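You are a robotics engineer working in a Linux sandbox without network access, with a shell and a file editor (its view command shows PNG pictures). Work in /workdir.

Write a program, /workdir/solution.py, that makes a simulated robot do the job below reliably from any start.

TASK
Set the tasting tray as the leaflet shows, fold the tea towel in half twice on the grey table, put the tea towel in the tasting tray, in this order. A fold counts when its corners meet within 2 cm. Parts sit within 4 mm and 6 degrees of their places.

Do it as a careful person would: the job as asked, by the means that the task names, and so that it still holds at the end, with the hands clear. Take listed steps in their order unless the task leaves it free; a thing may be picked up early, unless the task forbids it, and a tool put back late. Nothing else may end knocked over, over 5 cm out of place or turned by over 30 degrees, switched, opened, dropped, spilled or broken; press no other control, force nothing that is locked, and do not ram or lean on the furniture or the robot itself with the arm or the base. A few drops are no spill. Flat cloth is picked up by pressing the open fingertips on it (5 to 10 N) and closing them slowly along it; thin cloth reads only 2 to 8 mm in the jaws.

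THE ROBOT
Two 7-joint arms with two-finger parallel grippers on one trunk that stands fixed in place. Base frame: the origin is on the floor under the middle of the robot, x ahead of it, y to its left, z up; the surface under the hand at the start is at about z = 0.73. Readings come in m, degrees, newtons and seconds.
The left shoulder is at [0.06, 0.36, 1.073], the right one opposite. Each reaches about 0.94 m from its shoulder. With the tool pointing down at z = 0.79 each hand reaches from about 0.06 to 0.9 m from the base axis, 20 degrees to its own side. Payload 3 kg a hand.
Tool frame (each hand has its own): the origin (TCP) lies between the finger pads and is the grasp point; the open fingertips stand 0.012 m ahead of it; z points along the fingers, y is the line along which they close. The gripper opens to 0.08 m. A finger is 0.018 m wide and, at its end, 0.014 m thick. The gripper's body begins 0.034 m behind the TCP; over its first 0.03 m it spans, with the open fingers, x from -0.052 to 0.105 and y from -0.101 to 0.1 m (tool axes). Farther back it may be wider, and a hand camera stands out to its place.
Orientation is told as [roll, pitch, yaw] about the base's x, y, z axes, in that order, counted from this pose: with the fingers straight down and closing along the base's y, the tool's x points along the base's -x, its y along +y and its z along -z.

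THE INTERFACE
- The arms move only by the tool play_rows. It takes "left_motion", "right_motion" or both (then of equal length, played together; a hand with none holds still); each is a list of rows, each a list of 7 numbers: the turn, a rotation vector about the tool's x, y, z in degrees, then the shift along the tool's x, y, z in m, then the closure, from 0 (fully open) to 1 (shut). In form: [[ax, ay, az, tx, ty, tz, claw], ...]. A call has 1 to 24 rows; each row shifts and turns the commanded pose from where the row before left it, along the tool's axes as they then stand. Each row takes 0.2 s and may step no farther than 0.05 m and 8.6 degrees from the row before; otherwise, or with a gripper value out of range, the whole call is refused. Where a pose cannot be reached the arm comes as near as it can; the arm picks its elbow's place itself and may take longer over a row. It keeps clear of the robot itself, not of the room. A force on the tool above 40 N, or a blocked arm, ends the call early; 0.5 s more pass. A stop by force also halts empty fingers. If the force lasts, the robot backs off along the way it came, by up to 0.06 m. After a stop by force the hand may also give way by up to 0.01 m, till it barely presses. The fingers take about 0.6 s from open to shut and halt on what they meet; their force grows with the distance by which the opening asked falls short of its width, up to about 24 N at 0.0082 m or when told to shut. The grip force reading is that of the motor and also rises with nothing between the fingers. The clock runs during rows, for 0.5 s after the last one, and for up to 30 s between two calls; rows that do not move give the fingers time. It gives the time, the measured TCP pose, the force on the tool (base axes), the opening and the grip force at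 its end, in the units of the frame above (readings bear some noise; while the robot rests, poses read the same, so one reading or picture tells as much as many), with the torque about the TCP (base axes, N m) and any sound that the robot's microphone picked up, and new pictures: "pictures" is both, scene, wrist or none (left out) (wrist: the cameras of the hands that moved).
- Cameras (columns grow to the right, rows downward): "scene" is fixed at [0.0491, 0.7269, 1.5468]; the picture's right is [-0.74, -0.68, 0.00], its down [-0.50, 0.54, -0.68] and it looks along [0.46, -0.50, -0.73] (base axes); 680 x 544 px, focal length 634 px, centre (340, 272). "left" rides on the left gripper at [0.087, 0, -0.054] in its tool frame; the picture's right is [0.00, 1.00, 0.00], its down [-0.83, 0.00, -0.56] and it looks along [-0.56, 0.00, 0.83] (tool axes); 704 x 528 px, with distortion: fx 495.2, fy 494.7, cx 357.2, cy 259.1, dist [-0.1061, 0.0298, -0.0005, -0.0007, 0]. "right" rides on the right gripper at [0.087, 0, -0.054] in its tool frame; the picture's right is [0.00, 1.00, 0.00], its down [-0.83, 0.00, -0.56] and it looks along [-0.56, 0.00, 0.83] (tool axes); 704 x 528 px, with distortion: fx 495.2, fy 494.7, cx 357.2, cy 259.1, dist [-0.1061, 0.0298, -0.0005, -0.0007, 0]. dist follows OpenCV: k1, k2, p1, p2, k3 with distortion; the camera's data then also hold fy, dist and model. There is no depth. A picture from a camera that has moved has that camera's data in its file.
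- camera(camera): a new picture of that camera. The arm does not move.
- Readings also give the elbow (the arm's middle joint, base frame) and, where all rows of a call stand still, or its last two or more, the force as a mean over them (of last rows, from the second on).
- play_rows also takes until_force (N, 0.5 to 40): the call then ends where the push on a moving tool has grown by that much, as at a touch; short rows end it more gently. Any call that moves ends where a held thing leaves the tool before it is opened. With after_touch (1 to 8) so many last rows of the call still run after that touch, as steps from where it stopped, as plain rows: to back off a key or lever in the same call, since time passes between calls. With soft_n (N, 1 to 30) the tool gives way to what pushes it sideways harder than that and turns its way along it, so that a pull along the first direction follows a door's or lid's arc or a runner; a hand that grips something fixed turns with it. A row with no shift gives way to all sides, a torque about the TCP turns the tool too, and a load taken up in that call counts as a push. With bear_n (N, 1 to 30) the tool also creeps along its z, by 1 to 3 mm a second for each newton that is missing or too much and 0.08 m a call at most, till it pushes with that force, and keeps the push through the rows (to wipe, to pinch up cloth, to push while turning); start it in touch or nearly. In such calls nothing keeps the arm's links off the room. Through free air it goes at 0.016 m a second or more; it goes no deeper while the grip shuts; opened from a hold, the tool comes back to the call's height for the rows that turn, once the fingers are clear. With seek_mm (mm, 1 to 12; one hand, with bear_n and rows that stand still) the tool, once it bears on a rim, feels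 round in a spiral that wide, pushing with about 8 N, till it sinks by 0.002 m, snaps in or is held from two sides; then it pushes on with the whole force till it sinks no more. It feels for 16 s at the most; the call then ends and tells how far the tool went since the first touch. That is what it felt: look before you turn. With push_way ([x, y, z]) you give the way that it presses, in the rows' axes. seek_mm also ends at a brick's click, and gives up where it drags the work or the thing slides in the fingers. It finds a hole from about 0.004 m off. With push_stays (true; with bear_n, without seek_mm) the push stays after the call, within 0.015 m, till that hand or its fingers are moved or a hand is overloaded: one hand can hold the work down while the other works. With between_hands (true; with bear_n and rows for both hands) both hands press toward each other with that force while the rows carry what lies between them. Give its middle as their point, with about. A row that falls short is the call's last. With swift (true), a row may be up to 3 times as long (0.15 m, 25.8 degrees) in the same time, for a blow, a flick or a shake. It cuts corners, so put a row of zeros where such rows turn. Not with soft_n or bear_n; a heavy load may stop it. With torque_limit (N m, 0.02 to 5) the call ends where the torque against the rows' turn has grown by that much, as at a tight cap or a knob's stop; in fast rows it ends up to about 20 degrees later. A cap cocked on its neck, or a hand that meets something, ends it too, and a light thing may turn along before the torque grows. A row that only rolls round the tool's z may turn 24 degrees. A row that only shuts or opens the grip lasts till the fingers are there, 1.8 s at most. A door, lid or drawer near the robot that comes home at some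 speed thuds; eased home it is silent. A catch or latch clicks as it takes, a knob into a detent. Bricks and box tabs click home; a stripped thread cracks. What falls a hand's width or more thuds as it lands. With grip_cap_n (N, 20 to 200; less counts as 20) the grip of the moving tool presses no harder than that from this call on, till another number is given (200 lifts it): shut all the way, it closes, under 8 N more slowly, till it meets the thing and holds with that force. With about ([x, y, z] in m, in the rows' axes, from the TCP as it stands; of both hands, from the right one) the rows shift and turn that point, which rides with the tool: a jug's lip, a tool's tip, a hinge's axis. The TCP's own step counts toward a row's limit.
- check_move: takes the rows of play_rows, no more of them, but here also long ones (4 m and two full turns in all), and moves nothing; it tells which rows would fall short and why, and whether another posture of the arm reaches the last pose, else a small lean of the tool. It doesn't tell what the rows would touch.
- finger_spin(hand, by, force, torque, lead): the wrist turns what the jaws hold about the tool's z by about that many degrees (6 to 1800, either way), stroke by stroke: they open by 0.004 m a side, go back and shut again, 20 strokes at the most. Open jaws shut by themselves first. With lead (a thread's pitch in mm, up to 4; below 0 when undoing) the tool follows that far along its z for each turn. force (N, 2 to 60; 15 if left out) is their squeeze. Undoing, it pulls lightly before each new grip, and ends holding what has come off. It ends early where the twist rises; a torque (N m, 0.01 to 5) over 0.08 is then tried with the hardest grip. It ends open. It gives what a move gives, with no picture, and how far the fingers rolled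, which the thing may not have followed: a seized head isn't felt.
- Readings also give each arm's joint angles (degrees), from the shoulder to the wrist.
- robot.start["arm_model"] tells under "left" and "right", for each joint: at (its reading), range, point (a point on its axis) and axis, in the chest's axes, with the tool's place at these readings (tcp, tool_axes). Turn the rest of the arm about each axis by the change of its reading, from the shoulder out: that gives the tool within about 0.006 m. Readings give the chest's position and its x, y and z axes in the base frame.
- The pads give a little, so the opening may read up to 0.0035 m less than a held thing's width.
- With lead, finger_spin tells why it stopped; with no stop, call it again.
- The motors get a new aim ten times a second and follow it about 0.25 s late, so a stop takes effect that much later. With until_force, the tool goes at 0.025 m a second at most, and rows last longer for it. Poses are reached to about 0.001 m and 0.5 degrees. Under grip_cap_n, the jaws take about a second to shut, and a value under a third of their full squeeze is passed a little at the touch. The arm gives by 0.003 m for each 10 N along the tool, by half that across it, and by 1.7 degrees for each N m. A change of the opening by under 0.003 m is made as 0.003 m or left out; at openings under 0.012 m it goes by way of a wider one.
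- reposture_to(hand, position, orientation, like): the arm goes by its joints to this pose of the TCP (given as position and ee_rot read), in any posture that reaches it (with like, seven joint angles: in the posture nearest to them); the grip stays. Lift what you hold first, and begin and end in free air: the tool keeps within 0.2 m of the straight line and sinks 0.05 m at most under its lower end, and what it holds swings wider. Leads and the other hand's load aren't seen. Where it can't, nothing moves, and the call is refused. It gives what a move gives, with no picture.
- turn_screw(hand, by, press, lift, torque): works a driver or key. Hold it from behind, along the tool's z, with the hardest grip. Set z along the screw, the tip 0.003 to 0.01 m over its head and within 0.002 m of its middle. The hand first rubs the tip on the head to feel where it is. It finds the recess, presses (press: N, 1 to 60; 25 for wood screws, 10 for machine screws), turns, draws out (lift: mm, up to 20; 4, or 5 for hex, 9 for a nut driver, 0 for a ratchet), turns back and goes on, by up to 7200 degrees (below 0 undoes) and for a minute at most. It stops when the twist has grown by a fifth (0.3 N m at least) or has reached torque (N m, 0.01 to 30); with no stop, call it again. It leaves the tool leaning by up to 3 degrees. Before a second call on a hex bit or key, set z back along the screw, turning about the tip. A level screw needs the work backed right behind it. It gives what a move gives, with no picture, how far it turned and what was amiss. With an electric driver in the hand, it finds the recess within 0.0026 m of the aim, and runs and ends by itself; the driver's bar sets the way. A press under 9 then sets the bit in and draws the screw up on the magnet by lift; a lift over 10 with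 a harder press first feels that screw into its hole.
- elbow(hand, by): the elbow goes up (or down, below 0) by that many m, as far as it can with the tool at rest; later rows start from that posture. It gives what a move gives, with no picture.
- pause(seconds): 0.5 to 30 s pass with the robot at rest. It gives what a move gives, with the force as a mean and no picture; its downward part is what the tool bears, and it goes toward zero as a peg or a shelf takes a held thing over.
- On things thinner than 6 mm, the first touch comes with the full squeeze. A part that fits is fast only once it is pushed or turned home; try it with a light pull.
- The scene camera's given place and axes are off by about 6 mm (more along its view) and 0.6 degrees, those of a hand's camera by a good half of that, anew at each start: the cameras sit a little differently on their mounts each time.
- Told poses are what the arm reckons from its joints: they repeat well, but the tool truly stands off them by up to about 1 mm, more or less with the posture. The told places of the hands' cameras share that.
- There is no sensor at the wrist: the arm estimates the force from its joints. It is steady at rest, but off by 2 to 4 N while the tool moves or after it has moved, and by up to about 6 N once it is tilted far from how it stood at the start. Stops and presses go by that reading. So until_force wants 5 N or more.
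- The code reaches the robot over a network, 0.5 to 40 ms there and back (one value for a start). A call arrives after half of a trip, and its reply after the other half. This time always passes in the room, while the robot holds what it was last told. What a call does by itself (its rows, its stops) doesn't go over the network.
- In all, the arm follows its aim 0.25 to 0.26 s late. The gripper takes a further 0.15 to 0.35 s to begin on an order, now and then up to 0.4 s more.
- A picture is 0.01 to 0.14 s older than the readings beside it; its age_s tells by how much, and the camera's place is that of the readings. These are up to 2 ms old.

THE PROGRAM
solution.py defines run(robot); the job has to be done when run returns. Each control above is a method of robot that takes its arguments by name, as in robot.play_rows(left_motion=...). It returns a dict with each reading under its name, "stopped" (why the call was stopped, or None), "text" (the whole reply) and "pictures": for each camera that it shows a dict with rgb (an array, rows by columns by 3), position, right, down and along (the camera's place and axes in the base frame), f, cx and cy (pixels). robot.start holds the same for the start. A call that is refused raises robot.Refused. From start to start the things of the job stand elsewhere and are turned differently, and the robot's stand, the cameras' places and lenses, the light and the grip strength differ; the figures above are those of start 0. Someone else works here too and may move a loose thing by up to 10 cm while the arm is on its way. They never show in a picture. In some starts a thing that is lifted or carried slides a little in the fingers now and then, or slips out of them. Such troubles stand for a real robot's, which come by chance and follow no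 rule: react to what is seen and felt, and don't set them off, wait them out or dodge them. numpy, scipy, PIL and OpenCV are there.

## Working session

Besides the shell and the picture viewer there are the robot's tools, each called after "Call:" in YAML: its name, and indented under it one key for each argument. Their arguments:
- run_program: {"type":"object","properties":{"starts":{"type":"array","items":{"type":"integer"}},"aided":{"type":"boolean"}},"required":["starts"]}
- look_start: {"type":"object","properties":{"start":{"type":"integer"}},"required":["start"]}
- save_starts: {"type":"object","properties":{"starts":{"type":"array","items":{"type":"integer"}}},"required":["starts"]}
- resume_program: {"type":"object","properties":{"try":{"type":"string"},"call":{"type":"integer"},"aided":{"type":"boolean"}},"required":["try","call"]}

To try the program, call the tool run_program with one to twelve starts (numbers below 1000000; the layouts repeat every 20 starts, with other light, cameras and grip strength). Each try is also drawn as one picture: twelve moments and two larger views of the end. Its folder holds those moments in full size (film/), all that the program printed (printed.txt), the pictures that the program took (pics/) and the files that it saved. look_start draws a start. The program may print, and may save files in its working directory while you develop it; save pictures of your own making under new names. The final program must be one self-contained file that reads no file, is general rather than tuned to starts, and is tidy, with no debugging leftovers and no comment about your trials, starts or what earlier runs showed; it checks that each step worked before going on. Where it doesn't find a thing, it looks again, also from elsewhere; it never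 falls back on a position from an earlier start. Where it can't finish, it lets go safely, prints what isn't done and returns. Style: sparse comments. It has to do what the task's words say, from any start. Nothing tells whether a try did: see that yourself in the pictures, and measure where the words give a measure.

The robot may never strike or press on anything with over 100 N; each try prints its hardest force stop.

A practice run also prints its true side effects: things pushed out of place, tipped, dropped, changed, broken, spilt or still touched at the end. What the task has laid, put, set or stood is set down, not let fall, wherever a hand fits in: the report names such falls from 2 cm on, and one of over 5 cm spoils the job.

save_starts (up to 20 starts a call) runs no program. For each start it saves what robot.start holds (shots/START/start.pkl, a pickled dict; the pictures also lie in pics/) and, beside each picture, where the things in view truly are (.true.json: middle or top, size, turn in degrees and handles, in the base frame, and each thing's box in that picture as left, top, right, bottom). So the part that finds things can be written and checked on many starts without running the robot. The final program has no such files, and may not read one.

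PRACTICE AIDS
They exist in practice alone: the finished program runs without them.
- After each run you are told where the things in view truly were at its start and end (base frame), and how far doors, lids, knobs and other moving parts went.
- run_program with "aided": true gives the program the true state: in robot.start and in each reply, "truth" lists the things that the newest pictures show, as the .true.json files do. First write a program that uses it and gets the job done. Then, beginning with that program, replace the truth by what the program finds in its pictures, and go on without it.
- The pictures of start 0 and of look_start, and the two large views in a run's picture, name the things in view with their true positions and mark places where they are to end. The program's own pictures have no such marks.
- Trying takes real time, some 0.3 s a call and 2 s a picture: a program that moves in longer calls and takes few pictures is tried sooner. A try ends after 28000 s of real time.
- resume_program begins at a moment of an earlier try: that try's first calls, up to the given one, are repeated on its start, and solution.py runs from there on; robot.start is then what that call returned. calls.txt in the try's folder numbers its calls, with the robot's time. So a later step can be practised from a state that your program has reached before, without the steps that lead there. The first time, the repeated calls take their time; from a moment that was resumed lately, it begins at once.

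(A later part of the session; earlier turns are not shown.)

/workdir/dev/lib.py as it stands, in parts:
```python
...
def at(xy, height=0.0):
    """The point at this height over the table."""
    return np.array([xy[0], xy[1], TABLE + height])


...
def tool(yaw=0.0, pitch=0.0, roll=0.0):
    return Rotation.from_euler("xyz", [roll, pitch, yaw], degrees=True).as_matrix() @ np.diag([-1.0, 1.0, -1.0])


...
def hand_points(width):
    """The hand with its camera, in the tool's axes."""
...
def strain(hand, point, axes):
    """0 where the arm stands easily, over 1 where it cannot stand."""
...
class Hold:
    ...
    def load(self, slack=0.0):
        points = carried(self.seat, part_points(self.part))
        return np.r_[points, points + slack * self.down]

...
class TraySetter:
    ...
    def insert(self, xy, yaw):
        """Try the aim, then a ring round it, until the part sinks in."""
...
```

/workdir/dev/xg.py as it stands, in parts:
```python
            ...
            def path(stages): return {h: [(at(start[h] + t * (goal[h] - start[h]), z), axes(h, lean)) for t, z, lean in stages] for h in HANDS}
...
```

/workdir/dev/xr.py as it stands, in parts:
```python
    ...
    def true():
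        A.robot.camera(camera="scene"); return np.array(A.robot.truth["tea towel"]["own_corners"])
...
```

View /workdir/view/a.png

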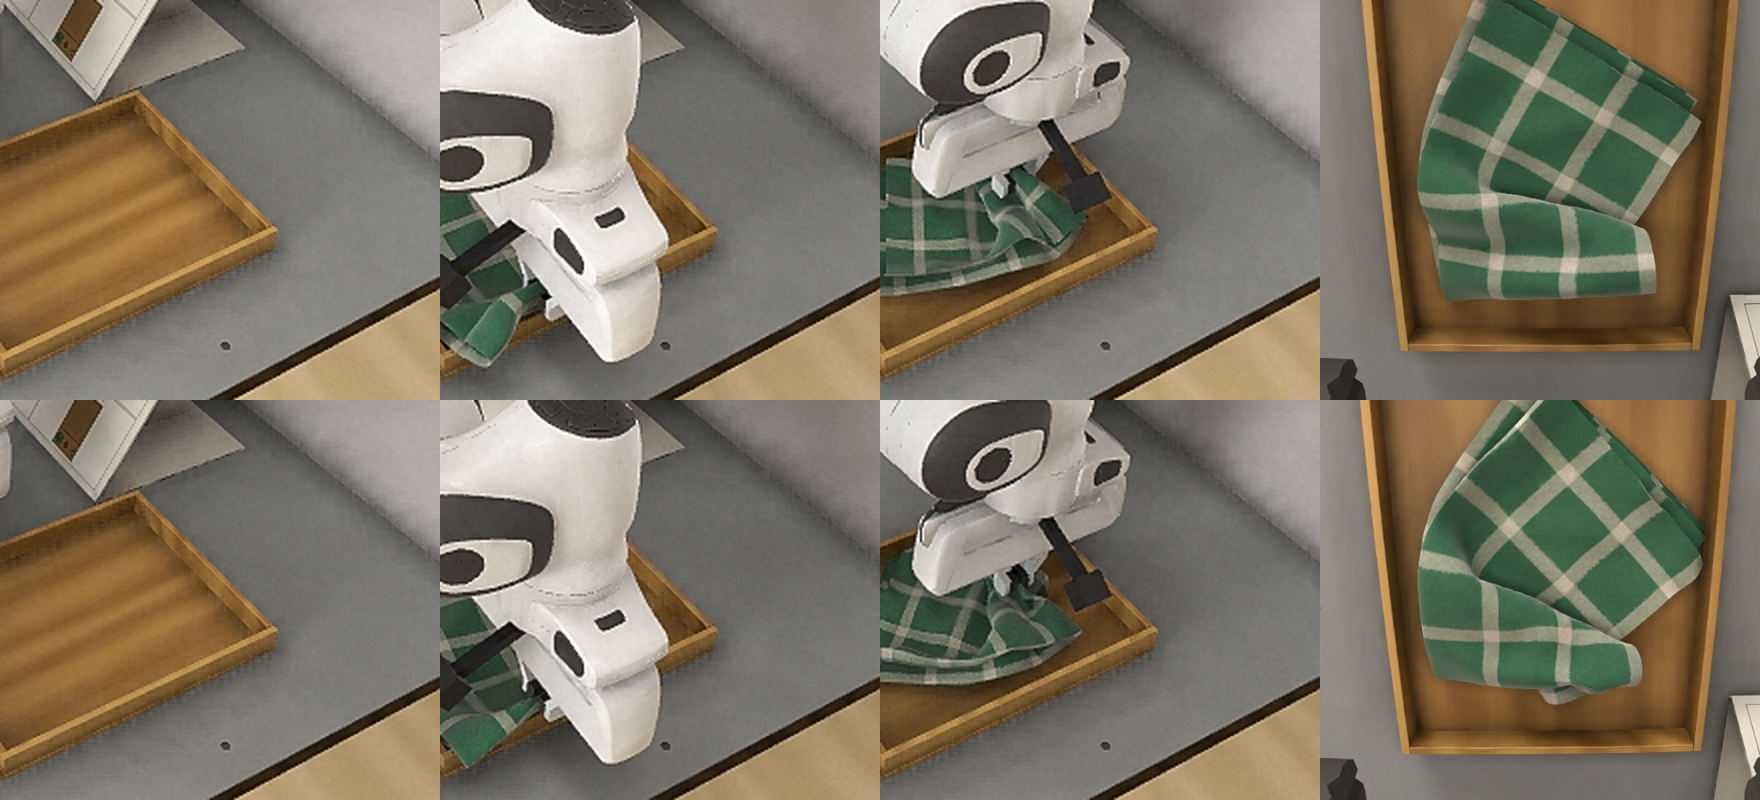

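```bash
cd /workdir; cat src/00_head.py src/30_arms.py
```

```text
"""Set the tasting tray, fold the tea towel in half twice and put it in the tray."""
from contextlib import suppress
from dataclasses import dataclass
from itertools import permutations, product

import cv2
import numpy as np
from scipy import ndimage
from scipy.optimize import least_squares
from scipy.spatial.transform import Rotation

TABLE = 0.73
HANDS = ("left", "right")
SHOULDER = {"left": np.array([0.06, 0.36, 1.073]), "right": np.array([0.06, -0.36, 1.073])}
PARK = {"left": np.array([0.42, 0.45, 1.1]), "right": np.array([0.42, -0.42, 1.1])}
OUTWARD = {"left": np.array([0.0, 1.0]), "right": np.array([0.0, -1.0])}
LENS = np.array([0.087, 0.0, -0.054])
LENS_AXIS = np.array([-0.56, 0.0, 0.83])
UP = np.array([0.0, 0.0, 1.0])


class Trouble(Exception):
    """A step did not work; it may be tried again."""


def unit(v):
    v = np.asarray(v, float)
    return v / max(np.linalg.norm(v), 1e-9)


def dist(a, b):
    return float(np.linalg.norm(np.asarray(a)[:2] - np.asarray(b)[:2]))


def at(xy, height=0.0):
    """The point at this height over the table."""
    return np.array([xy[0], xy[1], TABLE + height])


def heading(v):
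    return float(np.degrees(np.arctan2(v[1], v[0])))


def tilt(v):
    return float(np.degrees(np.arctan2(np.hypot(v[0], v[1]), v[2])))


def other_hand(hand):
    return "right" if hand == "left" else "left"


def way(degrees):
    return np.array([np.cos(np.radians(degrees)), np.sin(np.radians(degrees))])


def wrap(degrees):
    return (degrees + 180) % 360 - 180


def spin(degrees):
    return Rotation.from_euler("z", degrees, degrees=True).as_matrix()


def tool(yaw=0.0, pitch=0.0, roll=0.0):
    return Rotation.from_euler("xyz", [roll, pitch, yaw], degrees=True).as_matrix() @ np.diag([-1.0, 1.0, -1.0])


def frame(point, axes):
    return np.r_[np.c_[axes, point], [[0, 0, 0, 1]]]


def carried(matrix, points):
    return points @ matrix[:3, :3].T + matrix[:3, 3]


def ramp(value, low, high):
    return np.clip((value - low) / (high - low), 0, 1)


def block(x, y, z, step=0.008):
    """Points that fill a box."""
    axes = [np.linspace(a, b, int(np.ceil(abs(b - a) / step)) + 1) for a, b in (x, y, z)]
    return np.stack(np.meshgrid(*axes), -1).reshape(-1, 3)


# ---------------------------------------------------------------- the arms

def hand_points(width):
    """The hand with its camera, in the tool's axes."""
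    tip = block((-0.009, 0.009), (width / 2, width / 2 + 0.014), (-0.005, 0.012))
    root = block((-0.012, 0.012), (width / 2 + 0.008, width / 2 + 0.026), (-0.034, -0.014))
    return np.r_[tip, root, tip * [1, -1, 1], root * [1, -1, 1],
                 block((-0.026, 0.026), (-0.103, 0.103), (-0.034, -0.034)),
                 block((-0.03, 0.03), (-0.103, 0.103), (-0.11, -0.07), 0.04),
                 block((-0.053, -0.026), (-0.019, 0.019), (-0.08, -0.043), 0.013),
                 block((0.072, 0.112), (-0.016, 0.016), (-0.08, -0.044), 0.014),
                 block((0.03, 0.07), (0, 0), (-0.07, -0.07), 0.02),
                 block((-0.05, 0.05), (-0.05, 0.05), (-0.26, -0.11), 0.05)]


def strain(hand, point, axes):
    """0 where the arm stands easily, over 1 where it cannot stand."""
    reach = point - 0.207 * axes[:, 2] - SHOULDER[hand]
    outward = unit(reach - axes[:, 2] * (reach @ axes[:, 2]))
    span = np.linalg.norm(reach - 0.088 * outward)
    twist = np.degrees(np.arctan2(np.cross(-axes[:, 0], outward) @ axes[:, 2], -axes[:, 0] @ outward))
    inward = twist if hand == "right" else -twist
    return max(0.0, (0.29 - span) / 0.075, (span - 0.64) / 0.07, (-inward - 85) / 28, (inward - 120) / 50)


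def own_yaw(hand, yaw):
    """This yaw, counted within the range of the hand's last joint."""
    middle = 50 if hand == "right" else -50
    return middle + wrap(yaw - middle)


def between(a, b, t):
    turn = Rotation.from_matrix(a[1].T @ b[1]).as_rotvec()
    return a[0] + (b[0] - a[0]) * t, a[1] @ Rotation.from_rotvec(turn * t).as_matrix()


class Arms:
    def __init__(self, robot):
        self.robot, self.now = robot, robot.start
        self.opening = {h: 0.08 if self.width(h) > 0.07 else 0.0 for h in HANDS}
        self.mount = {h: np.zeros(6) for h in HANDS}
        self.lens = {h: np.linalg.inv(frame(*self.pose(h))) @ camera_frame(self.now["pictures"][h]) for h in HANDS}

    def point(self, hand):
        return np.array(self.now[hand + "_position"], float)

    def axes(self, hand):
        roll, pitch, yaw = self.now[hand + "_ee_rot"]
        return tool(yaw, pitch, roll)

    def pose(self, hand):
        return self.point(hand), self.axes(hand)

    def width(self, hand):
        return self.now[hand + "_gripper_width"]

    def force(self, hand):
        return np.array(self.now[hand + "_contact_force"], float)

    def look(self, hand):
        picture = self.robot.camera(camera=hand)["pictures"][hand]
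        return View(picture, self.lens[hand], self.width(hand), self.mount[hand])

    def play(self, rows, **options):
        """Play rows for each hand; returns why they stopped early, if they did."""
        for k in range(0, len(next(iter(rows.values()))), 24):
            motions = {hand + "_motion": some[k:k + 24] for hand, some in rows.items()}
            try:
                self.now = self.robot.play_rows(pictures="none", **motions, **options)
            except self.robot.Refused as refusal:
                raise Trouble(f"a move was refused ({refusal})") from refusal
            if self.now["stopped"]:
                return self.now["stopped"]
        return None

    def follow(self, paths, step=0.04, **options):
        """Lead each hand through its (point, axes) poses, in step with the other."""
        last = {hand: self.pose(hand) for hand in paths}
        rows = {hand: [] for hand in paths}
        for goals in zip(*paths.values()):
            legs = {hand: (last[hand], (np.asarray(p, float), axes)) for hand, (p, axes) in zip(paths, goals)}
            count = int(np.ceil(max(max(np.linalg.norm(b[0] - a[0]) / step, 1e-3,
                                        np.degrees(Rotation.from_matrix(a[1].T @ b[1]).magnitude()) / 8)
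                                    for a, b in legs.values())))
            for hand, leg in legs.items():
                for k in range(count):
                    (p, axes), (q, turned) = between(*leg, k / count), between(*leg, (k + 1) / count)
                    turn = Rotation.from_matrix(axes.T @ turned).as_rotvec(degrees=True)
                    rows[hand].append([*turn.tolist(), *((q - p) @ axes).tolist(), 1 - self.opening[hand] / 0.08])
                last[hand] = leg[1]
        return self.play(rows, **options)

    def move(self, hand, point, axes=None, step=0.04, **options):
        return self.follow({hand: [(point, self.axes(hand) if axes is None else axes)]}, step, **options)

    def shift(self, hands, by, step=0.04, **options):
        return self.follow({h: [(self.point(h) + by, self.axes(h))] for h in hands}, step, **options)

    def settle(self, hand, point, axes, step=0.02):
        for _ in range(3):
            stopped = self.move(hand, point, axes, step)
            if stopped or np.linalg.norm(self.point(hand) - point) < 0.0007:
                return stopped
        return None

    def grip(self, hands, opening, rows=1):
        return self.grip_each(dict.fromkeys(hands, opening), rows)

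    def grip_each(self, openings, rows=1, still=None):
        """Set each hand's opening; the finger on the side that its still points to keeps its place."""
        steps = {}
        for hand, opening in openings.items():
            side = np.sign(np.dot(still[hand], self.axes(hand)[:2, 1])) if still else 0
            widths = np.linspace(min(self.width(hand), 0.08), opening, rows + 1)
            # Rows with a shift, however slight, do not wait for the fingers, which then move evenly.
            steps[hand] = [[0.0, 0.0, 0.0, 0.0, float((a - b) / 2 * side), 5e-5 * (-1) ** k * (rows > 1), float(np.clip(1 - b / 0.08, 0, 1))]
                           for k, (a, b) in enumerate(zip(widths, widths[1:]))]
            self.opening[hand] = opening
        return self.play(steps)

    def wait(self, seconds):
        self.now = self.robot.pause(seconds=seconds)

    def untangle(self, hand):
        """Near its limits an arm swings the elbow out and keeps it there; bring it back in free air."""
        joints = self.now[hand + "_joint angles"]
        if abs(joints[2]) > 60 or abs(joints[0]) > 90:
            try:
                self.now = self.robot.reposture_to(hand=hand, position=PARK[hand].tolist(), orientation=[0, 0, 0],
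                                                   like=[0, -20, 0, 140, 0, 60, 0])
            except self.robot.Refused:
                pass


class Bench:
    """What is known of the table, and how to move over it."""

    def __init__(self, robot):
        self.arms = Arms(robot)
        self.tray = None
        self.near_edge = None
        self.left_end = None
        self.leaflet = None
        self.loose = {}
        self.seated = []

    def foot_of(self, part):
        return at(self.tray.pocket(part.pocket), part.seat) if part in self.seated else self.loose.get(part)

    def leaflet_x(self, y):
        return self.leaflet[0] + self.leaflet[1] * y

    def room(self, points, without=()):
        """The least gap between these points and the things on the table."""
        height, gaps = points[:, 2] - TABLE, [np.ones(len(points))]
        for part in LEAFLET_ORDER:
            foot = self.foot_of(part)
            if foot is not None and part not in without:
                gaps.append(np.maximum(np.linalg.norm(points[:, :2] - foot[:2], axis=1) - part.radius,
                                       points[:, 2] - foot[2] - part.height))
        if self.tray and "tray" not in without:
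            local = self.tray.local(points)
            hollow = np.minimum(([0.13, 0.097] - np.abs(local - [0.184, 0])).min(1), height - FLOOR)
            gaps.append(np.max([self.tray.gap(points), height - np.where(local[:, 0] > 0.04, WALL, DECK), hollow], axis=0))
        if self.leaflet and self.tray:
            before = (self.leaflet_x(points[:, 1]) + 0.5 * height - points[:, 0]) * 0.89 - 0.004
            gaps.append(np.max([before, height - 0.27, 0.11 - self.tray.local(points)[:, 1]], axis=0))
        return float(np.min(gaps))

    def travel(self, hand, point, axes, load=None, without=(), margin=0.012, step=0.04, slack=0.012, again=True):
        """Go up, across and down, as low as clears everything; it ends higher if there is no room."""
        arms = self.arms
        body = hand_points(max(arms.width(hand), arms.opening[hand]))
        body = body if load is None else np.r_[body, load]
        point = np.array(point, float)
        while self.room(body @ axes.T + point, without) < min(margin, 0.008) and point[2] < 1.12:
            point[2] += 0.004
        start, goal = arms.pose(hand), (point, axes)
        detours = [0.0] if load is None or dist(start[0], point) < 0.1 else [0.0, 0.05, 0.1]
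        sideways = np.cross(UP, unit((point - start[0]) * [1, 1, 0])) * np.sign(start[0][1] - point[1])
        yaws = [own_yaw(hand, heading(r[:, 1]) - 90) for r in (start[1], axes)]

        def route(level, detour):
            a, b = ((np.r_[p[:2], max(p[2], level)], r) for p, r in (start, goal))
            if np.ptp(yaws) > 165:
                return [a, ((a[0] + b[0]) / 2, tool(np.mean(yaws))), b]
            return [a] + [(p + detour * sideways, r) for p, r in (between(a, b, t) for t in (0.3, 0.8)) if detour] + [b]

        def clear(poses):
            for a, b in zip(poses, poses[1:]):
                turn = np.degrees(Rotation.from_matrix(a[1].T @ b[1]).magnitude())
                for t in np.linspace(0, 1, int(max(dist(a[0], b[0]) / 0.012, turn / 6)) + 2):
                    p, r = between(a, b, t)
                    if self.room(body @ r.T + p, without) <= margin:
                        return False
            return True

        routes = (route(level, d) for level in np.arange(min(start[0][2], point[2]), 1.12, 0.01) for d in detours)
        path = next(filter(clear, routes), route(1.12, 0.0))
        path = ([path[0]] * 2 if path[0][0][2] > start[0][2] + 0.002 else []) + path[1:]
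        path += [path[-1], goal] if path[-1][0][2] > point[2] + 0.002 else []
        stopped = arms.follow({hand: path}, step)
        if again and not stopped and load is None and np.linalg.norm(arms.point(hand) - point) > slack:
            self.step_aside(hand)
            return self.travel(hand, point, axes, load, without, margin, step, slack, False)
        if stopped or np.linalg.norm(arms.point(hand) - point) > slack:
            raise Trouble(f"the {hand} hand did not arrive ({stopped})")

    def step_aside(self, hand):
        """Away from the other arm, as far as there is room."""
        point, axes = self.arms.pose(hand)
        body = hand_points(0.08) @ axes.T + point
        for shift in (0.15, 0.1, 0.05):
            shift = np.r_[shift * OUTWARD[hand], 0]
            if min(self.room(body + t * shift) for t in np.linspace(0.1, 1, 10)) > 0.012:
                self.arms.shift([hand], shift)
                break

    def park(self, hand):
        self.travel(hand, PARK[hand], tool())
        self.arms.untangle(hand)

    def viewpoint(self, hand, target, distance, yaw=0.0, pitch=30.0):
        """A pose with the target in the middle of the hand's picture."""
        def cost(pose, change):
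            tight = ramp(self.room(hand_points(0.08) @ pose[1].T + pose[0]), 0.03, 0.0)
            return change + 3 * strain(hand, *pose) ** 2 + 9 * tight

        options = []
        for turn in (0, -20, 20):
            for lean in range(-15, 56, 5):
                axes = tool(yaw + turn, lean)
                pose = (target - axes @ (LENS + distance * LENS_AXIS), axes)
                options.append((cost(pose, abs(lean - pitch) / 30 + abs(turn) / 30), pose))
        return min(options, key=lambda o: o[0])[1]

    def look_at(self, hand, target, distance, yaw=0.0, pitch=30.0):
        self.arms.opening[hand] = 0.08
        self.travel(hand, *self.viewpoint(hand, target, distance, yaw, pitch), margin=0.025, step=0.048, slack=0.07)
        return self.arms.look(hand)

    def find_tray(self):
        places = [(0.5, -0.33), (0.42, -0.42), (0.62, -0.3), (0.4, -0.15), (0.6, -0.55), (0.55, 0.0), (0.45, -0.65)]
        for xy in ([self.tray.row] if self.tray else []) + places:
            view = self.look_at("right", at(xy), 0.48)
            score, tray = spot_tray(view, Grid.around(xy, 0.36, 0.001), self.seated)
            note("tray", round(score, 2), tray)
            if score > 0.5:
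                self.tray = tray
                return view
        raise Trouble("the tray was not found")

    def note_borders(self, view):
        low = self.tray.spot(0, 0.12) - [0.22, 0]
        edge, leaflet = spot_borders(view, Grid(low, low + [0.7, 0.55], 0.001))
        self.near_edge, self.leaflet = edge or self.near_edge, leaflet or self.leaflet

    def find_table_end(self, x):
        for left, distance in ((0.8, 0.4), (0.7, 0.5), (0.95, 0.5), (0.55, 0.5)):
            xy = np.array([x, self.tray.row[1] + left])
            self.left_end = spot_table_end(self.look_at("left", at(xy), distance), Grid(xy - [0.16, 0.25], xy + [0.2, 0.25], 0.001))
            note("table end", self.left_end, self.tray.row[1] + .855)
            if self.left_end:
                return
        raise Trouble("the table's end was not found")

    def calibrate(self, hand, views, marks_in, layout, slack):
        """Fit the camera's offset on its mount; marks_in(view) gives the points of the layout that a view shows."""
        mount = self.arms.mount[hand]
        counts = {}
        for depth in (0.0, -0.005, 0.005, -0.01, 0.01):
            mount[:] = [0, 0, depth, 0, 0, 0]
            counts[depth] = sum(len(marks_in(view)) for view in views)
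            if counts[depth] >= 2.5 * len(views):
                break
        mount[2] = max(counts, key=counts.get)
        for _ in range(2):
            marks = [marks_in(view) for view in views]
            if sum(len(m) > 1 for m in marks) < len(views) - 1:
                return False
            fitted, misfit = fit_mount(list(zip(views, marks)), mount, layout, slack)
            note("mount", hand, np.round(fitted * 1e3, 1), round(misfit, 2), [len(m) for m in marks], counts)
            if misfit > 1.5:
                return False
            mount[:] = fitted
        return True

    def calibrate_right(self):
        """On the tray's pockets."""
        for _ in range(3):
            views = [self.find_tray()]
            views += [self.look_at("right", at(self.tray.row, DECK), distance, yaw, 15)
                      for yaw, distance in ((75, 0.24), (-75, 0.24), (0, 0.2))]
            layout = {k: at(self.tray.pocket(k), DECK) for k in range(3)}
            if self.calibrate("right", views, lambda view: fit_pockets(view, self.tray)[1], layout, 0.05):
                self.tray = fit_pockets(views[-1], self.tray)[0] or self.tray
                return
        raise Trouble("the views of the tray do not agree")

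    def calibrate_left(self):
        """On the loose parts, whose places the right hand's camera has given."""
        self.park("right")
        known = {part: foot + UP * part.face[0][0] for part, foot in self.loose.items()}
        target = np.mean(sorted(known.values(), key=lambda p: dist(p, SHOULDER["left"]))[:3], axis=0)
        views = [self.look_at("left", target, distance, yaw, 15) for yaw, distance in ((0, 0.42), (-100, 0.27), (-30, 0.25))]

        def marks_in(view):
            feet = {part: fit_part(view, part, foot) for part, foot in self.loose.items() if view.sees(known[part])}
            return {part: foot + UP * part.face[0][0] for part, foot in feet.items()
                    if foot is not None and dist(foot, known[part]) < 0.025}

        self.calibrate("left", views, marks_in, known, 0.002)
        self.park("left")
```

```bash
cd /workdir; cat src/50_cloth.py; sed -n 300,337p src/60_towel.py; cat dev/states.py | cut -c1-300 | head -30; cat dev/load.py
```

```text
# ---------------------------------------------------------------- seeing the towel

LONG, SHORT = 0.442, 0.293


def normal(v):
    return np.array([-v[1], v[0]])


@dataclass
class Tip:
    point: np.ndarray
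    inward: np.ndarray
    angle: float


class Cloth:
    """The towel's outline on a level plane, as one picture shows it."""

    def __init__(self, view, grid, tray, height=0.003):
        self.grid = grid
        rgb, valid = view.chart(grid, height)
        r, b = hues(blur(rgb, 1.0))
        grey = valid & (is_grey(r, b) > 0.5) & (rgb.mean(2) > 35)
        r, b = (v - (np.median(v[grey]) if grey.sum() > 2000 else 0) for v in (r, b))
        green = (-(r + b) / 2).astype(np.float32)
        local = tray.local(grid.points())
        allowed = valid & ~((local[..., 0] < 0.045) & (local[..., 1] < 0.125)) & (rgb.max(2) > 14)
        deep = allowed & (green > 0.15) & (r < -0.12) & (b < -0.05)
        deep = cv2.morphologyEx(deep.astype(np.uint8), cv2.MORPH_OPEN, disc(2))
        beside = cv2.dilate(deep, disc(12))
        bare = grey & (beside == 0) & (np.abs(green) < 0.05)
        green -= cv2.blur(green * bare, (81, 81)) / (cv2.blur(bare.astype(np.float32), (81, 81)) + 0.01)
        # The pale stripes are only a little greener than the table.
        pale = allowed & (green > np.maximum(0.038, 0.45 * cv2.dilate(green * deep, disc(2)))) & (r < 0.05)
        mask = cv2.morphologyEx(pale.astype(np.uint8) & beside, cv2.MORPH_OPEN, disc(1))
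        mask = cv2.morphologyEx(mask, cv2.MORPH_CLOSE, disc(7))
        contours = cv2.findContours(mask, cv2.RETR_EXTERNAL, cv2.CHAIN_APPROX_NONE)[0]
        contour = max(contours, key=cv2.contourArea, default=np.zeros((1, 1, 2), np.int32))
        self.mask = cv2.drawContours(np.zeros_like(mask), [contour], 0, 1, -1)
        self.area = self.mask.sum() * grid.cell ** 2
        self.middle = grid.xy(ndimage.center_of_mass(self.mask))
        self.outline = ndimage.gaussian_filter1d(grid.xy(contour[:, 0, ::-1]), 1.5, axis=0, mode="wrap")
        self.seen = grid.read(cv2.erode(np.pad(valid[1:-1, 1:-1], 1).astype(np.uint8), disc(3)), self.outline) > 0.5
        self.whole = self.seen.mean() > 0.985
        a, c = slopes(blur(np.log(rgb[..., 0] + 8), 1.0))
        weave = (a + 1j * c) ** 4 / (a * a + c * c + 1e-6) ** 1.5 * cv2.erode(self.mask, disc(3))
        self.weave = [blur(v, 9) for v in (weave.real, weave.imag, np.abs(weave))]

    def covers(self, xy):
        return self.grid.read(self.mask, np.asarray(xy)) > 0.5

    def tips(self, arm):
        """The outline's convex corners, judged over so many cells."""
        points = self.outline
        before, after = (np.roll(points, n, 0) - points for n in (arm, -arm))
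        before, after = (v / (np.linalg.norm(v, axis=1)[:, None] + 1e-9) for v in (before, after))
        angle = np.degrees(np.arccos(np.clip((before * after).sum(1), -1, 1)))
        angle[~self.covers(points + 0.006 * (before + after)) | ~self.seen] = 180
        sharp = (angle < 130) & (angle == ndimage.minimum_filter1d(angle, 61, mode="wrap"))
        return [Tip(points[k], unit(before[k] + after[k]), angle[k]) for k in np.nonzero(sharp)[0]]

    def farthest(self, origin):
        """The outline's tip that lies farthest from this point."""
        point = self.outline[np.linalg.norm(self.outline - origin[:2], axis=1).argmax()]
        ring = point + 0.055 * np.array([way(turn) for turn in range(0, 360, 3)])
        inside = self.covers(ring)
        return Tip(point, unit((ring[inside] - point).sum(0) + 0.01 * (self.middle - point)), 360 * inside.mean())

    def deepest(self):
        return self.grid.xy(np.unravel_index(cv2.distanceTransform(self.mask, cv2.DIST_L2, 3).argmax(), self.mask.shape))

    def checks(self, points):
        """The way that the checks run at these points, as a fourfold angle in complex form."""
        real, imag, total = (self.grid.read(v, points) for v in self.weave)
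        return (real + 1j * imag) / (total + 1e-3)

    def long_edge(self):
        """(ends, way into the towel) of the neatest long edge that lies on top, on the far side; the checks run with it."""
        best = (np.inf, None)
        for corner, end in permutations(self.tips(28) + self.tips(42), 2):
            along, length = unit(end.point - corner.point), dist(corner.point, end.point)
            side = np.sign(corner.inward @ normal(along)) * normal(along)
            if (70 < corner.angle < 128 and 0.35 < corner.inward @ along < 0.92 and end.inward @ along < -0.3
                    and side[0] < -0.6 and 0.78 * LONG < length < 1.06 * LONG):
                ways = self.checks(corner.point + 0.028 * side + np.arange(0.04, 0.27, 0.01)[:, None] * along)
                first = ways[:5].mean()
                parallel = (first / complex(*along) ** 4).real / (abs(first) + 0.02)
                steady = (ways[11:].mean() * first.conjugate()).real / (abs(first) + 0.1)
                flaws = abs(length - LONG) / 0.02 + sum(max(0, tip.angle - 98) for tip in (corner, end)) / 15
                note("   edge", (corner.point * 1e3).round(), (end.point * 1e3).round(), round(steady, 2), round(parallel, 2), round(flaws, 2))
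                free = not self.covers(corner.point - 0.009 * side + np.arange(0.03, 0.075, 0.01)[:, None] * along).any()
                if parallel > 0.4 and steady > 0.25:
                    best = min(best, (flaws - 3 * free - 10 * steady - 5 * parallel, ((corner.point, end.point), side)), key=lambda e: e[0])
        return best[1]

    def side(self, start, end):
        """The outline near the start of this side, as a line (point, direction)."""
        along = unit(end - start)
        run, off = (self.outline - start) @ along, (self.outline - start) @ normal(along)
        step = np.roll(self.outline, 5, 0) - np.roll(self.outline, -5, 0)
        near = (run > 0.012) & (run < 0.08) & (np.abs(off) < 0.03) & self.seen
        near &= np.abs(step @ along) > 2 * np.abs(step @ normal(along))
        if near.sum() < 15:
            return None
        middle = np.median(self.outline[near], axis=0)
        if np.ptp(run[near]) < 0.04:
            return middle, along
        line = cv2.fitLine((self.outline[near] * 1e3).astype(np.float32), cv2.DIST_L1, 0, 0.01, 0.01).ravel()
        return line[2:] / 1e3, line[:2].astype(float)

    def corner(self, guess, first, second):
        """Where the two sides meet that run from about here in these directions, or None."""
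        for _ in range(2):
            lines = [self.side(guess, guess + direction) for direction in (first, second)]
            if not all(lines) or abs(lines[0][1] @ normal(lines[1][1])) < 0.5:
                return None
            (p, u), (q, v) = lines
            guess = p + u * ((q - p) @ normal(v)) / (u @ normal(v))
        return guess

    def corners(self):
        """Near left, far left, far right and near right, taking the outline for a rectangle."""
        box = cv2.boxPoints(cv2.minAreaRect((self.outline * 1e3).astype(np.float32))).astype(float) / 1e3
        middle = box.mean(0)
        box = sorted(box, key=lambda p: -heading(p - middle))
        box = [self.outline[((self.outline - middle) @ (unit(box[k] - box[k - 1]) + unit(box[k] - box[k - 3]))).argmax()]
               for k in range(4)]
        fitted = [self.corner(box[k], box[k - 1] - box[k], box[k - 3] - box[k]) for k in range(4)]
        return np.array([rough if fine is None else fine for rough, fine in zip(box, fitted)])

    def raggedness(self, corners):
        """How far the outline and the figure of these corners part."""
        figure = np.concatenate([np.linspace(corners[k - 1], corners[k], 150) for k in range(4)])
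        gaps = np.linalg.norm(figure[:, None] - self.outline[::2], axis=2)
        return float(max(gaps.min(0).max(), gaps.min(1).max()))

    def downhill(self, end, height):
        """From before the leaflet towards the robot, gently at first so that the tail trails."""
        return [(end + (self.far - 0.03 - end) * run, height + (0.27 - height) * drop)
                for run, drop in ((1, 1), (0.68, 0.8), (0.38, 0.54), (0.14, 0.24), (0, 0))]

    def over_edge(self, y, gap, hang, yaws, end, height, pitch=0.0):
        """Let the cloth down in front of the table and draw it over the edge, so that its tail cannot tuck under."""
        self.lead(abreast(y, gap, [(self.near - 0.035, hang + 0.05)]), yaws, 0.03, RIDGE, pitch)
        self.arms.wait(0.5)
        reach = hang - 0.06
        places = [(-0.03, reach), (0.5 * reach, max(0.6 * reach, height + 0.03)), (reach, height + 0.018), (end, height)]
        self.lead(abreast(y, gap, [(self.near + x, z) for x, z in places]), yaws, 0.02, RIDGE, pitch)

    def edge_grip(self, cloth, tip, along, side):
        """At this end of a long edge, which runs along from it with the towel on that side."""
        ring = cloth.outline[np.abs(np.linalg.norm(cloth.outline - tip, axis=1) - 0.058) < 0.002]
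        border = unit(ring[(ring @ side).argmax()] - tip) if len(ring) else side
        tip = tip + 0.004 * self.misses * along
        if border @ along < 0.45:
            return Grip(tip + 0.013 * along + 0.028 * side, heading(along), 0.036)
        return Grip(tip + 0.025 * unit(along + border), heading(along), 0.045)

    def tauten(self, longest, force=6):
        """Draw the hands apart until the towel between them is straight; returns their gap."""
        arms = self.arms
        line = arms.point("left") - arms.point("right")
        arms.shift(["left"], unit(line) * (longest - np.linalg.norm(line)), 0.005, until_force=force)
        note("  span", round(np.linalg.norm(line), 3), round(dist(*map(arms.point, HANDS)), 3), [arms.width(h) for h in HANDS])
        return dist(*map(arms.point, HANDS))

    def hang_out(self, side, end, height):
        """Lift the held long edge towards that side, let the towel hang and draw it onto the table; returns (y, gap)."""
        arms = self.arms
        gap, y = dist(*map(arms.point, HANDS)), self.flat_place[1]
        self.pulls, self.place = 0, self.flat_place
        self.lead({hand: [arms.point(hand) + np.r_[0.05 * side, 0.12]] for hand in HANDS}, {hand: self.yaw(hand) for hand in HANDS})
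        self.lead(abreast(y, gap, [(self.lane, 0.34)]), FACING)
        gap = self.tauten(LONG - 0.02) - 0.008
STATES = {'009_start0': ([0.5103424199844144, -0.26332505024414354], 1.0, (0.4179999999999999, -1.86019653227127e-15), (0.825, -0.006981430430498314), {'left': [-0.0033377588291801175, 0.0038226942905159383, -0.0041524877640088, 0.000807394032860546, 0.011230152788854317, -0.0020480090227280407], 'r
def restore(robot, run):
    robot = Traced(robot)
    if not all(h in (robot.start.get("pictures") or {}) for h in HANDS):
        robot.start = dict(robot.start, pictures={h: robot.camera(camera=h)["pictures"][h] for h in HANDS})
    bench = Bench(robot)
    _pickle.dump(bench.arms.lens, open("lens.pkl", "wb"))
    row, yaw, bench.near_edge, bench.leaflet, mount = STATES[run]
    bench.tray, bench.seated = Tray(np.array(row), yaw), list(LEAFLET_ORDER)
    for h in HANDS:
        bench.arms.mount[h][:] = mount[h]

    return bench
def towel(bench, shot=True):
    if shot: bench.arms.robot.camera(camera="scene")
    t = bench.arms.robot.truth["tea towel"]
    c = np.array(t["own_corners"])
    note("  TOWEL", c.round(3).tolist(), t["lies_open"], {k: v for k, v in t.items() if k not in ("name", "own_corners", "lies_open", "corners", "box", "centre")})
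    return c
import sys,os,re,json,cv2,numpy as np
sys.path.insert(0,'/workdir/dev')
from lib import *
from mont import mont
np.set_printoptions(precision=1,suppress=True,linewidth=220)
def nums(s): return np.array([float(x) for x in s.replace(',',' ').split()])
class Shot:
    def view(s):
        j=json.load(open(s.file[:-4]+'.json')); j['rgb']=cv2.imread(s.file)[...,::-1]
        v=View(j,s.lens,s.w,s.mount); v.tcp=v.hand[:3,3]; v.axes=v.hand[:3,:3]; return v
def load(run):
    d=f'/workdir/runs/{run}'
    fs=[f for f in sorted(os.listdir(d+'/pics'),key=lambda f:int(f.split('_')[0])) if f.endswith('.png') and not f.startswith('000')]
    mount={h:np.zeros(6) for h in HANDS}
    log=open(d+'/log.txt').read().splitlines()
    for l in log:
        m=re.search(r'mount (\w+) \[([^]]*)\]',l)
        if m: mount[m[1]]=nums(m[2])*1e-3
    last={}; out={}
    fs=fs[-sum(' camera {' in l for l in open(d+'/trace.txt')):]
    import pickle
    k=int(run.split('start')[1])
    if os.path.exists(d+'/lens.pkl'): lens=pickle.load(open(d+'/lens.pkl','rb'))
    else:
        class R: start=pickle.load(open(f'/workdir/shots/{k}/start.pkl','rb'))
        lens=Arms(R).lens
    for l in open(d+'/trace.txt'):
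        for m in re.finditer(r'([LR])\[\d+ \[[^]]*\] c[\d.]+\] p\[([^]]*)\] r\[([^]]*)\] f\[[^]]*\] w([\d.]+)',l):
            last['left' if m[1]=='L' else 'right']=(nums(m[2]),nums(m[3]),float(m[4]))
        m=re.match(r"#(\d+) [\d.]+ camera \{'camera': '(\w+)'",l)
        if m:
            s=Shot(); s.file=f'{d}/pics/{fs.pop(0)}'; s.hand=m[2]
            if m[2] in last:
                s.p,s.r,s.w=last[m[2]]; s.mount=mount[m[2]]; s.lens=lens[m[2]]; out[int(m[1])]=s
    return out,log
```

```bash
cd /workdir; cat > /tmp/m.py <<'E'
import sys; sys.path.insert(0,'/workdir/dev')
from lib import *
def ax(lean,pitch,yaw=90): return Rotation.from_euler("y",-lean,degrees=True).as_matrix()@tool(yaw,pitch)
for near,right in ((.215,-.21),(.265,-.21),(.315,-.21),(.315,-.31),(.365,-.36),(.415,-.16),(.465,-.26)):
  for lean in (20,30,45):
    s=''
    for dy in (.25,.32,.4):
      for yaw in (90,-90):
        p=at((near-.003,right+dy),.008); a=ax(lean,0,yaw)
        pts=hand_points(.05)@a.T+p
        g=np.maximum(pts[:,0]-.17,pts[:,2]-.74).min()
        s+=' | %d %.2f'%(yaw,strain('right',p,a))
    print(near,right,lean,s,'plate %.3f'%g)
E
python3 /tmp/m.py; ls shots | head -30; ls shots/11/pics
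```

```text
0.215 -0.21 20  | 90 0.00 | -90 3.25 | 90 0.00 | -90 3.27 | 90 0.00 | -90 3.29 plate -0.006
0.215 -0.21 30  | 90 0.00 | -90 1.10 | 90 0.00 | -90 1.11 | 90 0.00 | -90 1.13 plate -0.024
0.215 -0.21 45  | 90 0.00 | -90 0.84 | 90 0.00 | -90 0.89 | 90 0.00 | -90 0.94 plate -0.051
0.265 -0.21 20  | 90 0.00 | -90 3.01 | 90 0.00 | -90 3.07 | 90 0.00 | -90 3.11 plate -0.005
0.265 -0.21 30  | 90 0.00 | -90 3.35 | 90 0.00 | -90 3.36 | 90 0.00 | -90 3.37 plate -0.014
0.265 -0.21 45  | 90 0.00 | -90 0.94 | 90 0.00 | -90 0.97 | 90 0.00 | -90 1.01 plate -0.025
0.315 -0.21 20  | 90 0.00 | -90 2.79 | 90 0.00 | -90 2.87 | 90 0.00 | -90 2.95 plate 0.029
0.315 -0.21 30  | 90 0.00 | -90 3.13 | 90 0.00 | -90 3.17 | 90 0.00 | -90 3.20 plate 0.018
0.315 -0.21 45  | 90 0.00 | -90 1.03 | 90 0.00 | -90 1.06 | 90 0.00 | -90 1.08 plate 0.003
0.315 -0.31 20  | 90 0.00 | -90 2.60 | 90 0.00 | -90 2.74 | 90 0.00 | -90 2.85 plate 0.029
0.315 -0.31 30  | 90 0.00 | -90 3.05 | 90 0.00 | -90 3.11 | 90 0.00 | -90 3.16 plate 0.018
0.315 -0.31 45  | 90 0.00 | -90 0.98 | 90 0.00 | -90 1.02 | 90 0.00 | -90 1.05 plate 0.003
0.365 -0.36 20  | 90 0.00 | -90 2.18 | 90 0.00 | -90 2.40 | 90 0.00 | -90 2.57 plate 0.066
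0.365 -0.36 30  | 90 0.00 | -90 2.66 | 90 0.00 | -90 2.81 | 90 0.00 | -90 2.92 plate 0.048
0.365 -0.36 45  | 90 0.00 | -90 1.09 | 90 0.00 | -90 1.12 | 90 0.00 | -90 1.13 plate 0.041
0.415 -0.16 20  | 90 0.00 | -90 2.48 | 90 0.00 | -90 2.59 | 90 0.00 | -90 2.69 plate 0.108
0.415 -0.16 30  | 90 0.00 | -90 2.79 | 90 0.00 | -90 2.86 | 90 0.00 | -90 2.93 plate 0.098
0.415 -0.16 45  | 90 0.00 | -90 3.34 | 90 0.00 | -90 3.35 | 90 0.00 | -90 3.35 plate 0.091
0.465 -0.26 20  | 90 0.00 | -90 2.07 | 90 0.00 | -90 2.25 | 90 0.00 | -90 2.40 plate 0.158
0.465 -0.26 30  | 90 0.00 | -90 2.42 | 90 0.00 | -90 2.56 | 90 0.00 | -90 2.68 plate 0.148
0.465 -0.26 45  | 90 0.00 | -90 3.12 | 90 0.00 | -90 3.16 | 90 0.00 | -90 3.20 plate 0.120
0
1
10
11
12
13
14
15
16
17
18
19
2
3
4
5
6
7
8
9
000_left.json
000_left.png
000_left.true.json
000_right.json
000_right.png
000_right.true.json
000_scene.json
000_scene.png
000_scene.true.json
```

```bash
cd /workdir; python3 - <<'E'
import sys; sys.path.insert(0,'/workdir/dev')
from PIL import Image
import glob
W=Image.new('RGB',(680*2,544))
W.paste(Image.open('shots/11/pics/000_scene.png').convert('RGB'),(0,0)); W.paste(Image.open('shots/9/pics/000_scene.png').convert('RGB'),(680,0))
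W.save('view/a.png')
E
cat > /tmp/m.py <<'E'
import sys; sys.path.insert(0,'/workdir/dev')
from lib import *
def ax(lean,pitch,yaw=90): return Rotation.from_euler("y",-lean,degrees=True).as_matrix()@tool(yaw,pitch)
for near,right in ((.215,-.21),(.265,-.21),(.315,-.31),(.465,-.26)):
  for lean in (20,30,45,60):
    s=''
    for pitch in (0,20,40):
        p=at((near-.003,right+.27),.008); a=ax(lean,pitch)
        pts=hand_points(.05)@a.T+p
        g=np.maximum(pts[:,0]-.17,pts[:,2]-.74).min()
        s+=' | %d %.2f %.3f'%(pitch,strain('right',p,a),g)
    print(near,right,lean,s)
E
python3 /tmp/m.py
```

```text
0.215 -0.21 20  | 0 0.00 -0.006 | 20 0.00 -0.016 | 40 0.00 -0.028
0.215 -0.21 30  | 0 0.00 -0.024 | 20 0.00 -0.034 | 40 0.00 -0.045
0.215 -0.21 45  | 0 0.00 -0.051 | 20 0.00 -0.053 | 40 0.00 -0.051
0.215 -0.21 60  | 0 0.00 -0.056 | 20 0.00 -0.058 | 40 0.00 -0.059
0.265 -0.21 20  | 0 0.00 -0.005 | 20 0.00 -0.013 | 40 0.00 -0.013
0.265 -0.21 30  | 0 0.00 -0.014 | 20 0.00 -0.018 | 40 0.00 -0.016
0.265 -0.21 45  | 0 0.00 -0.025 | 20 0.00 -0.027 | 40 0.00 -0.027
0.265 -0.21 60  | 0 0.00 -0.036 | 20 0.00 -0.040 | 40 0.00 -0.039
0.315 -0.31 20  | 0 0.00 0.029 | 20 0.00 0.025 | 40 0.00 0.024
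0.315 -0.31 30  | 0 0.00 0.018 | 20 0.00 0.015 | 40 0.00 0.016
0.315 -0.31 45  | 0 0.00 0.003 | 20 0.00 -0.002 | 40 0.00 -0.002
0.315 -0.31 60  | 0 0.00 -0.005 | 20 0.00 -0.008 | 40 0.00 0.001
0.465 -0.26 20  | 0 0.00 0.158 | 20 0.00 0.156 | 40 0.00 0.160
0.465 -0.26 30  | 0 0.00 0.148 | 20 0.00 0.146 | 40 0.00 0.148
0.465 -0.26 45  | 0 0.00 0.120 | 20 0.00 0.110 | 40 0.00 0.113
0.465 -0.26 60  | 0 0.00 0.074 | 20 0.00 0.070 | 40 0.00 0.070
```

View /workdir/view/a.png

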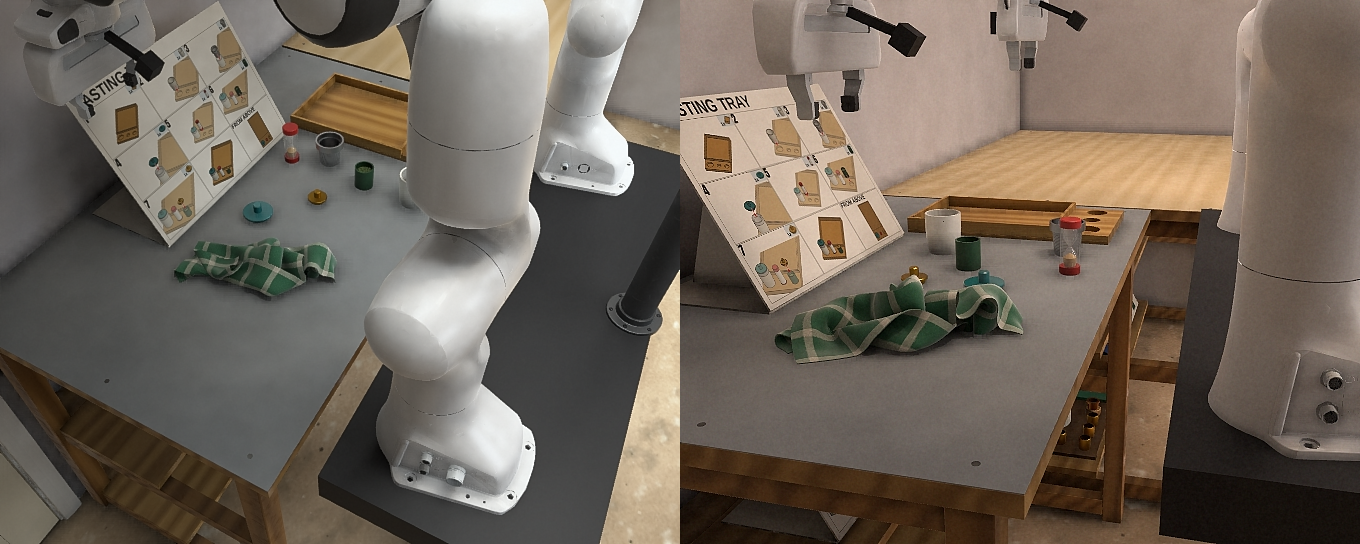

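```bash
cd /workdir; cat dev/mkstates.py; python3 - <<'E'
import ast
s=open('/workdir/dev/states.py').readline()
S=ast.literal_eval(s.split('=',1)[1])
for k,v in S.items(): print(k, round(v[0][0],4), v[2] and [round(x,4) for x in v[2]])
E
python3 - <<'E'
import json
for k in (17,11):
  for t in json.load(open(f'/workdir/shots/{k}/pics/000_scene.true.json')):
    if 'table' in t['name']: print(t)
E
cat dev/r3.py; cat mk
```

```text
import pickle,glob,sys,re
out={}
for f in sorted(glob.glob('/workdir/runs/*_start*/state.pkl')):
    row,yaw,near,leaf,mount,n=pickle.load(open(f,'rb'))
    if near is None or leaf is None: continue
    run=f.split('/')[3]
    out[run]=(row.tolist(),float(yaw),tuple(map(float,near)),tuple(map(float,leaf)),{h:m.tolist() for h,m in mount.items()})

open('/workdir/dev/states.py','w').write('STATES = '+repr(out)+'''
def restore(robot, run):
    robot = Traced(robot)
    if not all(h in (robot.start.get("pictures") or {}) for h in HANDS):
        robot.start = dict(robot.start, pictures={h: robot.camera(camera=h)["pictures"][h] for h in HANDS})
    bench = Bench(robot)
    _pickle.dump(bench.arms.lens, open("lens.pkl", "wb"))
    row, yaw, bench.near_edge, bench.leaflet, mount = STATES[run]
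    bench.tray, bench.seated = Tray(np.array(row), yaw), list(LEAFLET_ORDER)
    for h in HANDS:
        bench.arms.mount[h][:] = mount[h]

    return bench
def towel(bench, shot=True):
    if shot: bench.arms.robot.camera(camera="scene")
    t = bench.arms.robot.truth["tea towel"]
    c = np.array(t["own_corners"])
    note("  TOWEL", c.round(3).tolist(), t["lies_open"], {k: v for k, v in t.items() if k not in ("name", "own_corners", "lies_open", "corners", "box", "centre")})
    return c
''')
009_start0 0.5103 [0.418, -0.0]
009_start11 0.3085 [0.216, 0.007]
009_start12 0.506 [0.416, -0.007]
009_start13 0.4579 [0.366, -0.0]
009_start3 0.4566 [0.366, -0.0]
009_start4 0.4089 [0.315, -0.0]
009_start5 0.5081 [0.416, -0.0]
009_start9 0.3569 [0.264, 0.007]
010_start16 0.5566 [0.465, -0.0]
010_start19 0.5079 [0.415, -0.007]
010_start5 0.5077 [0.416, -0.0]
010_start6 0.5059 [0.412, -0.0]
011_start0 0.51 [0.416, -0.0]
011_start15 0.5078 [0.414, -0.0]
011_start17 0.5095 [0.416, -0.0]
011_start2 0.4579 [0.365, -0.0]
011_start7 0.4081 [0.316, -0.0]
012_start1 0.4077 [0.312, -0.007]
012_start10 0.4576 [0.364, -0.007]
012_start13 0.4584 [0.365, -0.0]
012_start14 0.4574 [0.365, -0.0]
012_start3 0.4577 [0.366, 0.007]
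012_start8 0.4601 [0.366, -0.007]
043_start11 0.3071 [0.214, -0.0]
043_start13 0.4568 [0.364, -0.0]
043_start16 0.5571 [0.464, -0.0]
043_start17 0.5067 [0.415, -0.007]
043_start3 0.4583 [0.365, 0.007]
043_start9 0.356 [0.263, 0.007]
064_start11 0.305 [0.215, 0.007]
064_start13 0.4574 [0.366, -0.0]
064_start16 0.5575 [0.465, -0.0]
064_start3 0.4572 [0.366, 0.007]
064_start9 0.3564 [0.263, -0.0]
101_start0 0.5082 [0.417, -0.0]
101_start1 0.4056 [0.312, -0.007]
101_start10 0.4563 [0.364, -0.007]
101_start11 0.3065 [0.218, -0.0]
101_start16 0.557 [0.464, -0.0]
101_start9 0.356 [0.263, 0.007]
125_start14 0.4574 [0.365, -0.0]
125_start16 0.5562 [0.464, -0.0]
125_start17 0.509 [0.417, -0.0]
125_start3 0.4593 [0.366, -0.0]
125_start5 0.5078 [0.416, -0.0]
138_start21 0.4069 [0.316, -0.0]
138_start22 0.4579 [0.364, -0.0]
138_start26 0.5078 [0.413, -0.014]
138_start29 0.356 [0.265, -0.0]
138_start31 0.3061 [0.215, -0.0]
138_start36 0.5582 [0.467, -0.0]
141_start23 0.4562 [0.364, -0.0]
141_start24 0.4085 [0.316, -0.0]
141_start27 0.4082 [0.315, -0.014]
141_start33 0.4553 [0.364, -0.007]
141_start35 0.5091 [0.416, -0.0]
141_start49 0.3561 [0.268, 0.014]
144_start25 0.508 [0.416, -0.0]
144_start30 0.4583 [0.364, -0.007]
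144_start32 0.5107 [0.419, -0.007]
144_start34 0.4575 [0.366, -0.0]
144_start51 0.3066 [0.214, -0.0]
147_start37 0.5071 [0.414, -0.007]
147_start39 0.5066 [0.415, -0.0]
147_start40 0.5068 [0.414, -0.0]
147_start42 0.4563 [0.364, -0.0]
153_start43 0.4572 [0.365, -0.014]
153_start44 0.4079 [0.316, 0.007]
153_start45 0.5074 [0.415, 0.007]
153_start46 0.5103 [0.415, -0.007]
153_start47 0.4104 [0.317, -0.0]
153_start48 0.4574 [0.366, -0.0]
153_start52 0.5076 [0.414, 0.007]
153_start53 0.4556 [0.362, -0.007]
153_start54 0.4588 [0.367, 0.007]
153_start55 0.5074 [0.415, -0.007]
153_start56 0.5596 [0.467, -0.0]
_run = run
_TF = TowelFolder
class TowelFolder(_TF):
    def __init__(self, bench):
        _pickle.dump((bench.tray.row, bench.tray.yaw, bench.near_edge, bench.leaflet, bench.arms.mount, _n[0]), open("state.pkl", "wb"))
        super().__init__(bench)
        rng = np.random.default_rng(int(abs(bench.tray.row[0]) * 1e7) % 100000); draw_variants(rng); note("LOOK variants", {k: V[k] for k in CHOICES})
        globals().update({k: V[k] for k in CHOICES}); self._t0 = _n[1]
    def step(self):
        if _n[1] - self._t0 > BUDGET + 100 * self.folds: raise KeyError("budget")
        return super().step()
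def run(robot):
    _run(Traced(robot))
#!/bin/bash
# usage: ./mk [extra files]  -> solution.py ; lib.py holds the sources without extras
cd /workdir; cat src/*.py > dev/lib.py; cat src/*.py "$@" > solution.py; python3 -m py_compile solution.pyTraceback (most recent call last):
  File "<stdin>", line 4, in <module>
TypeError: string indices must be integers, not 'str'
```

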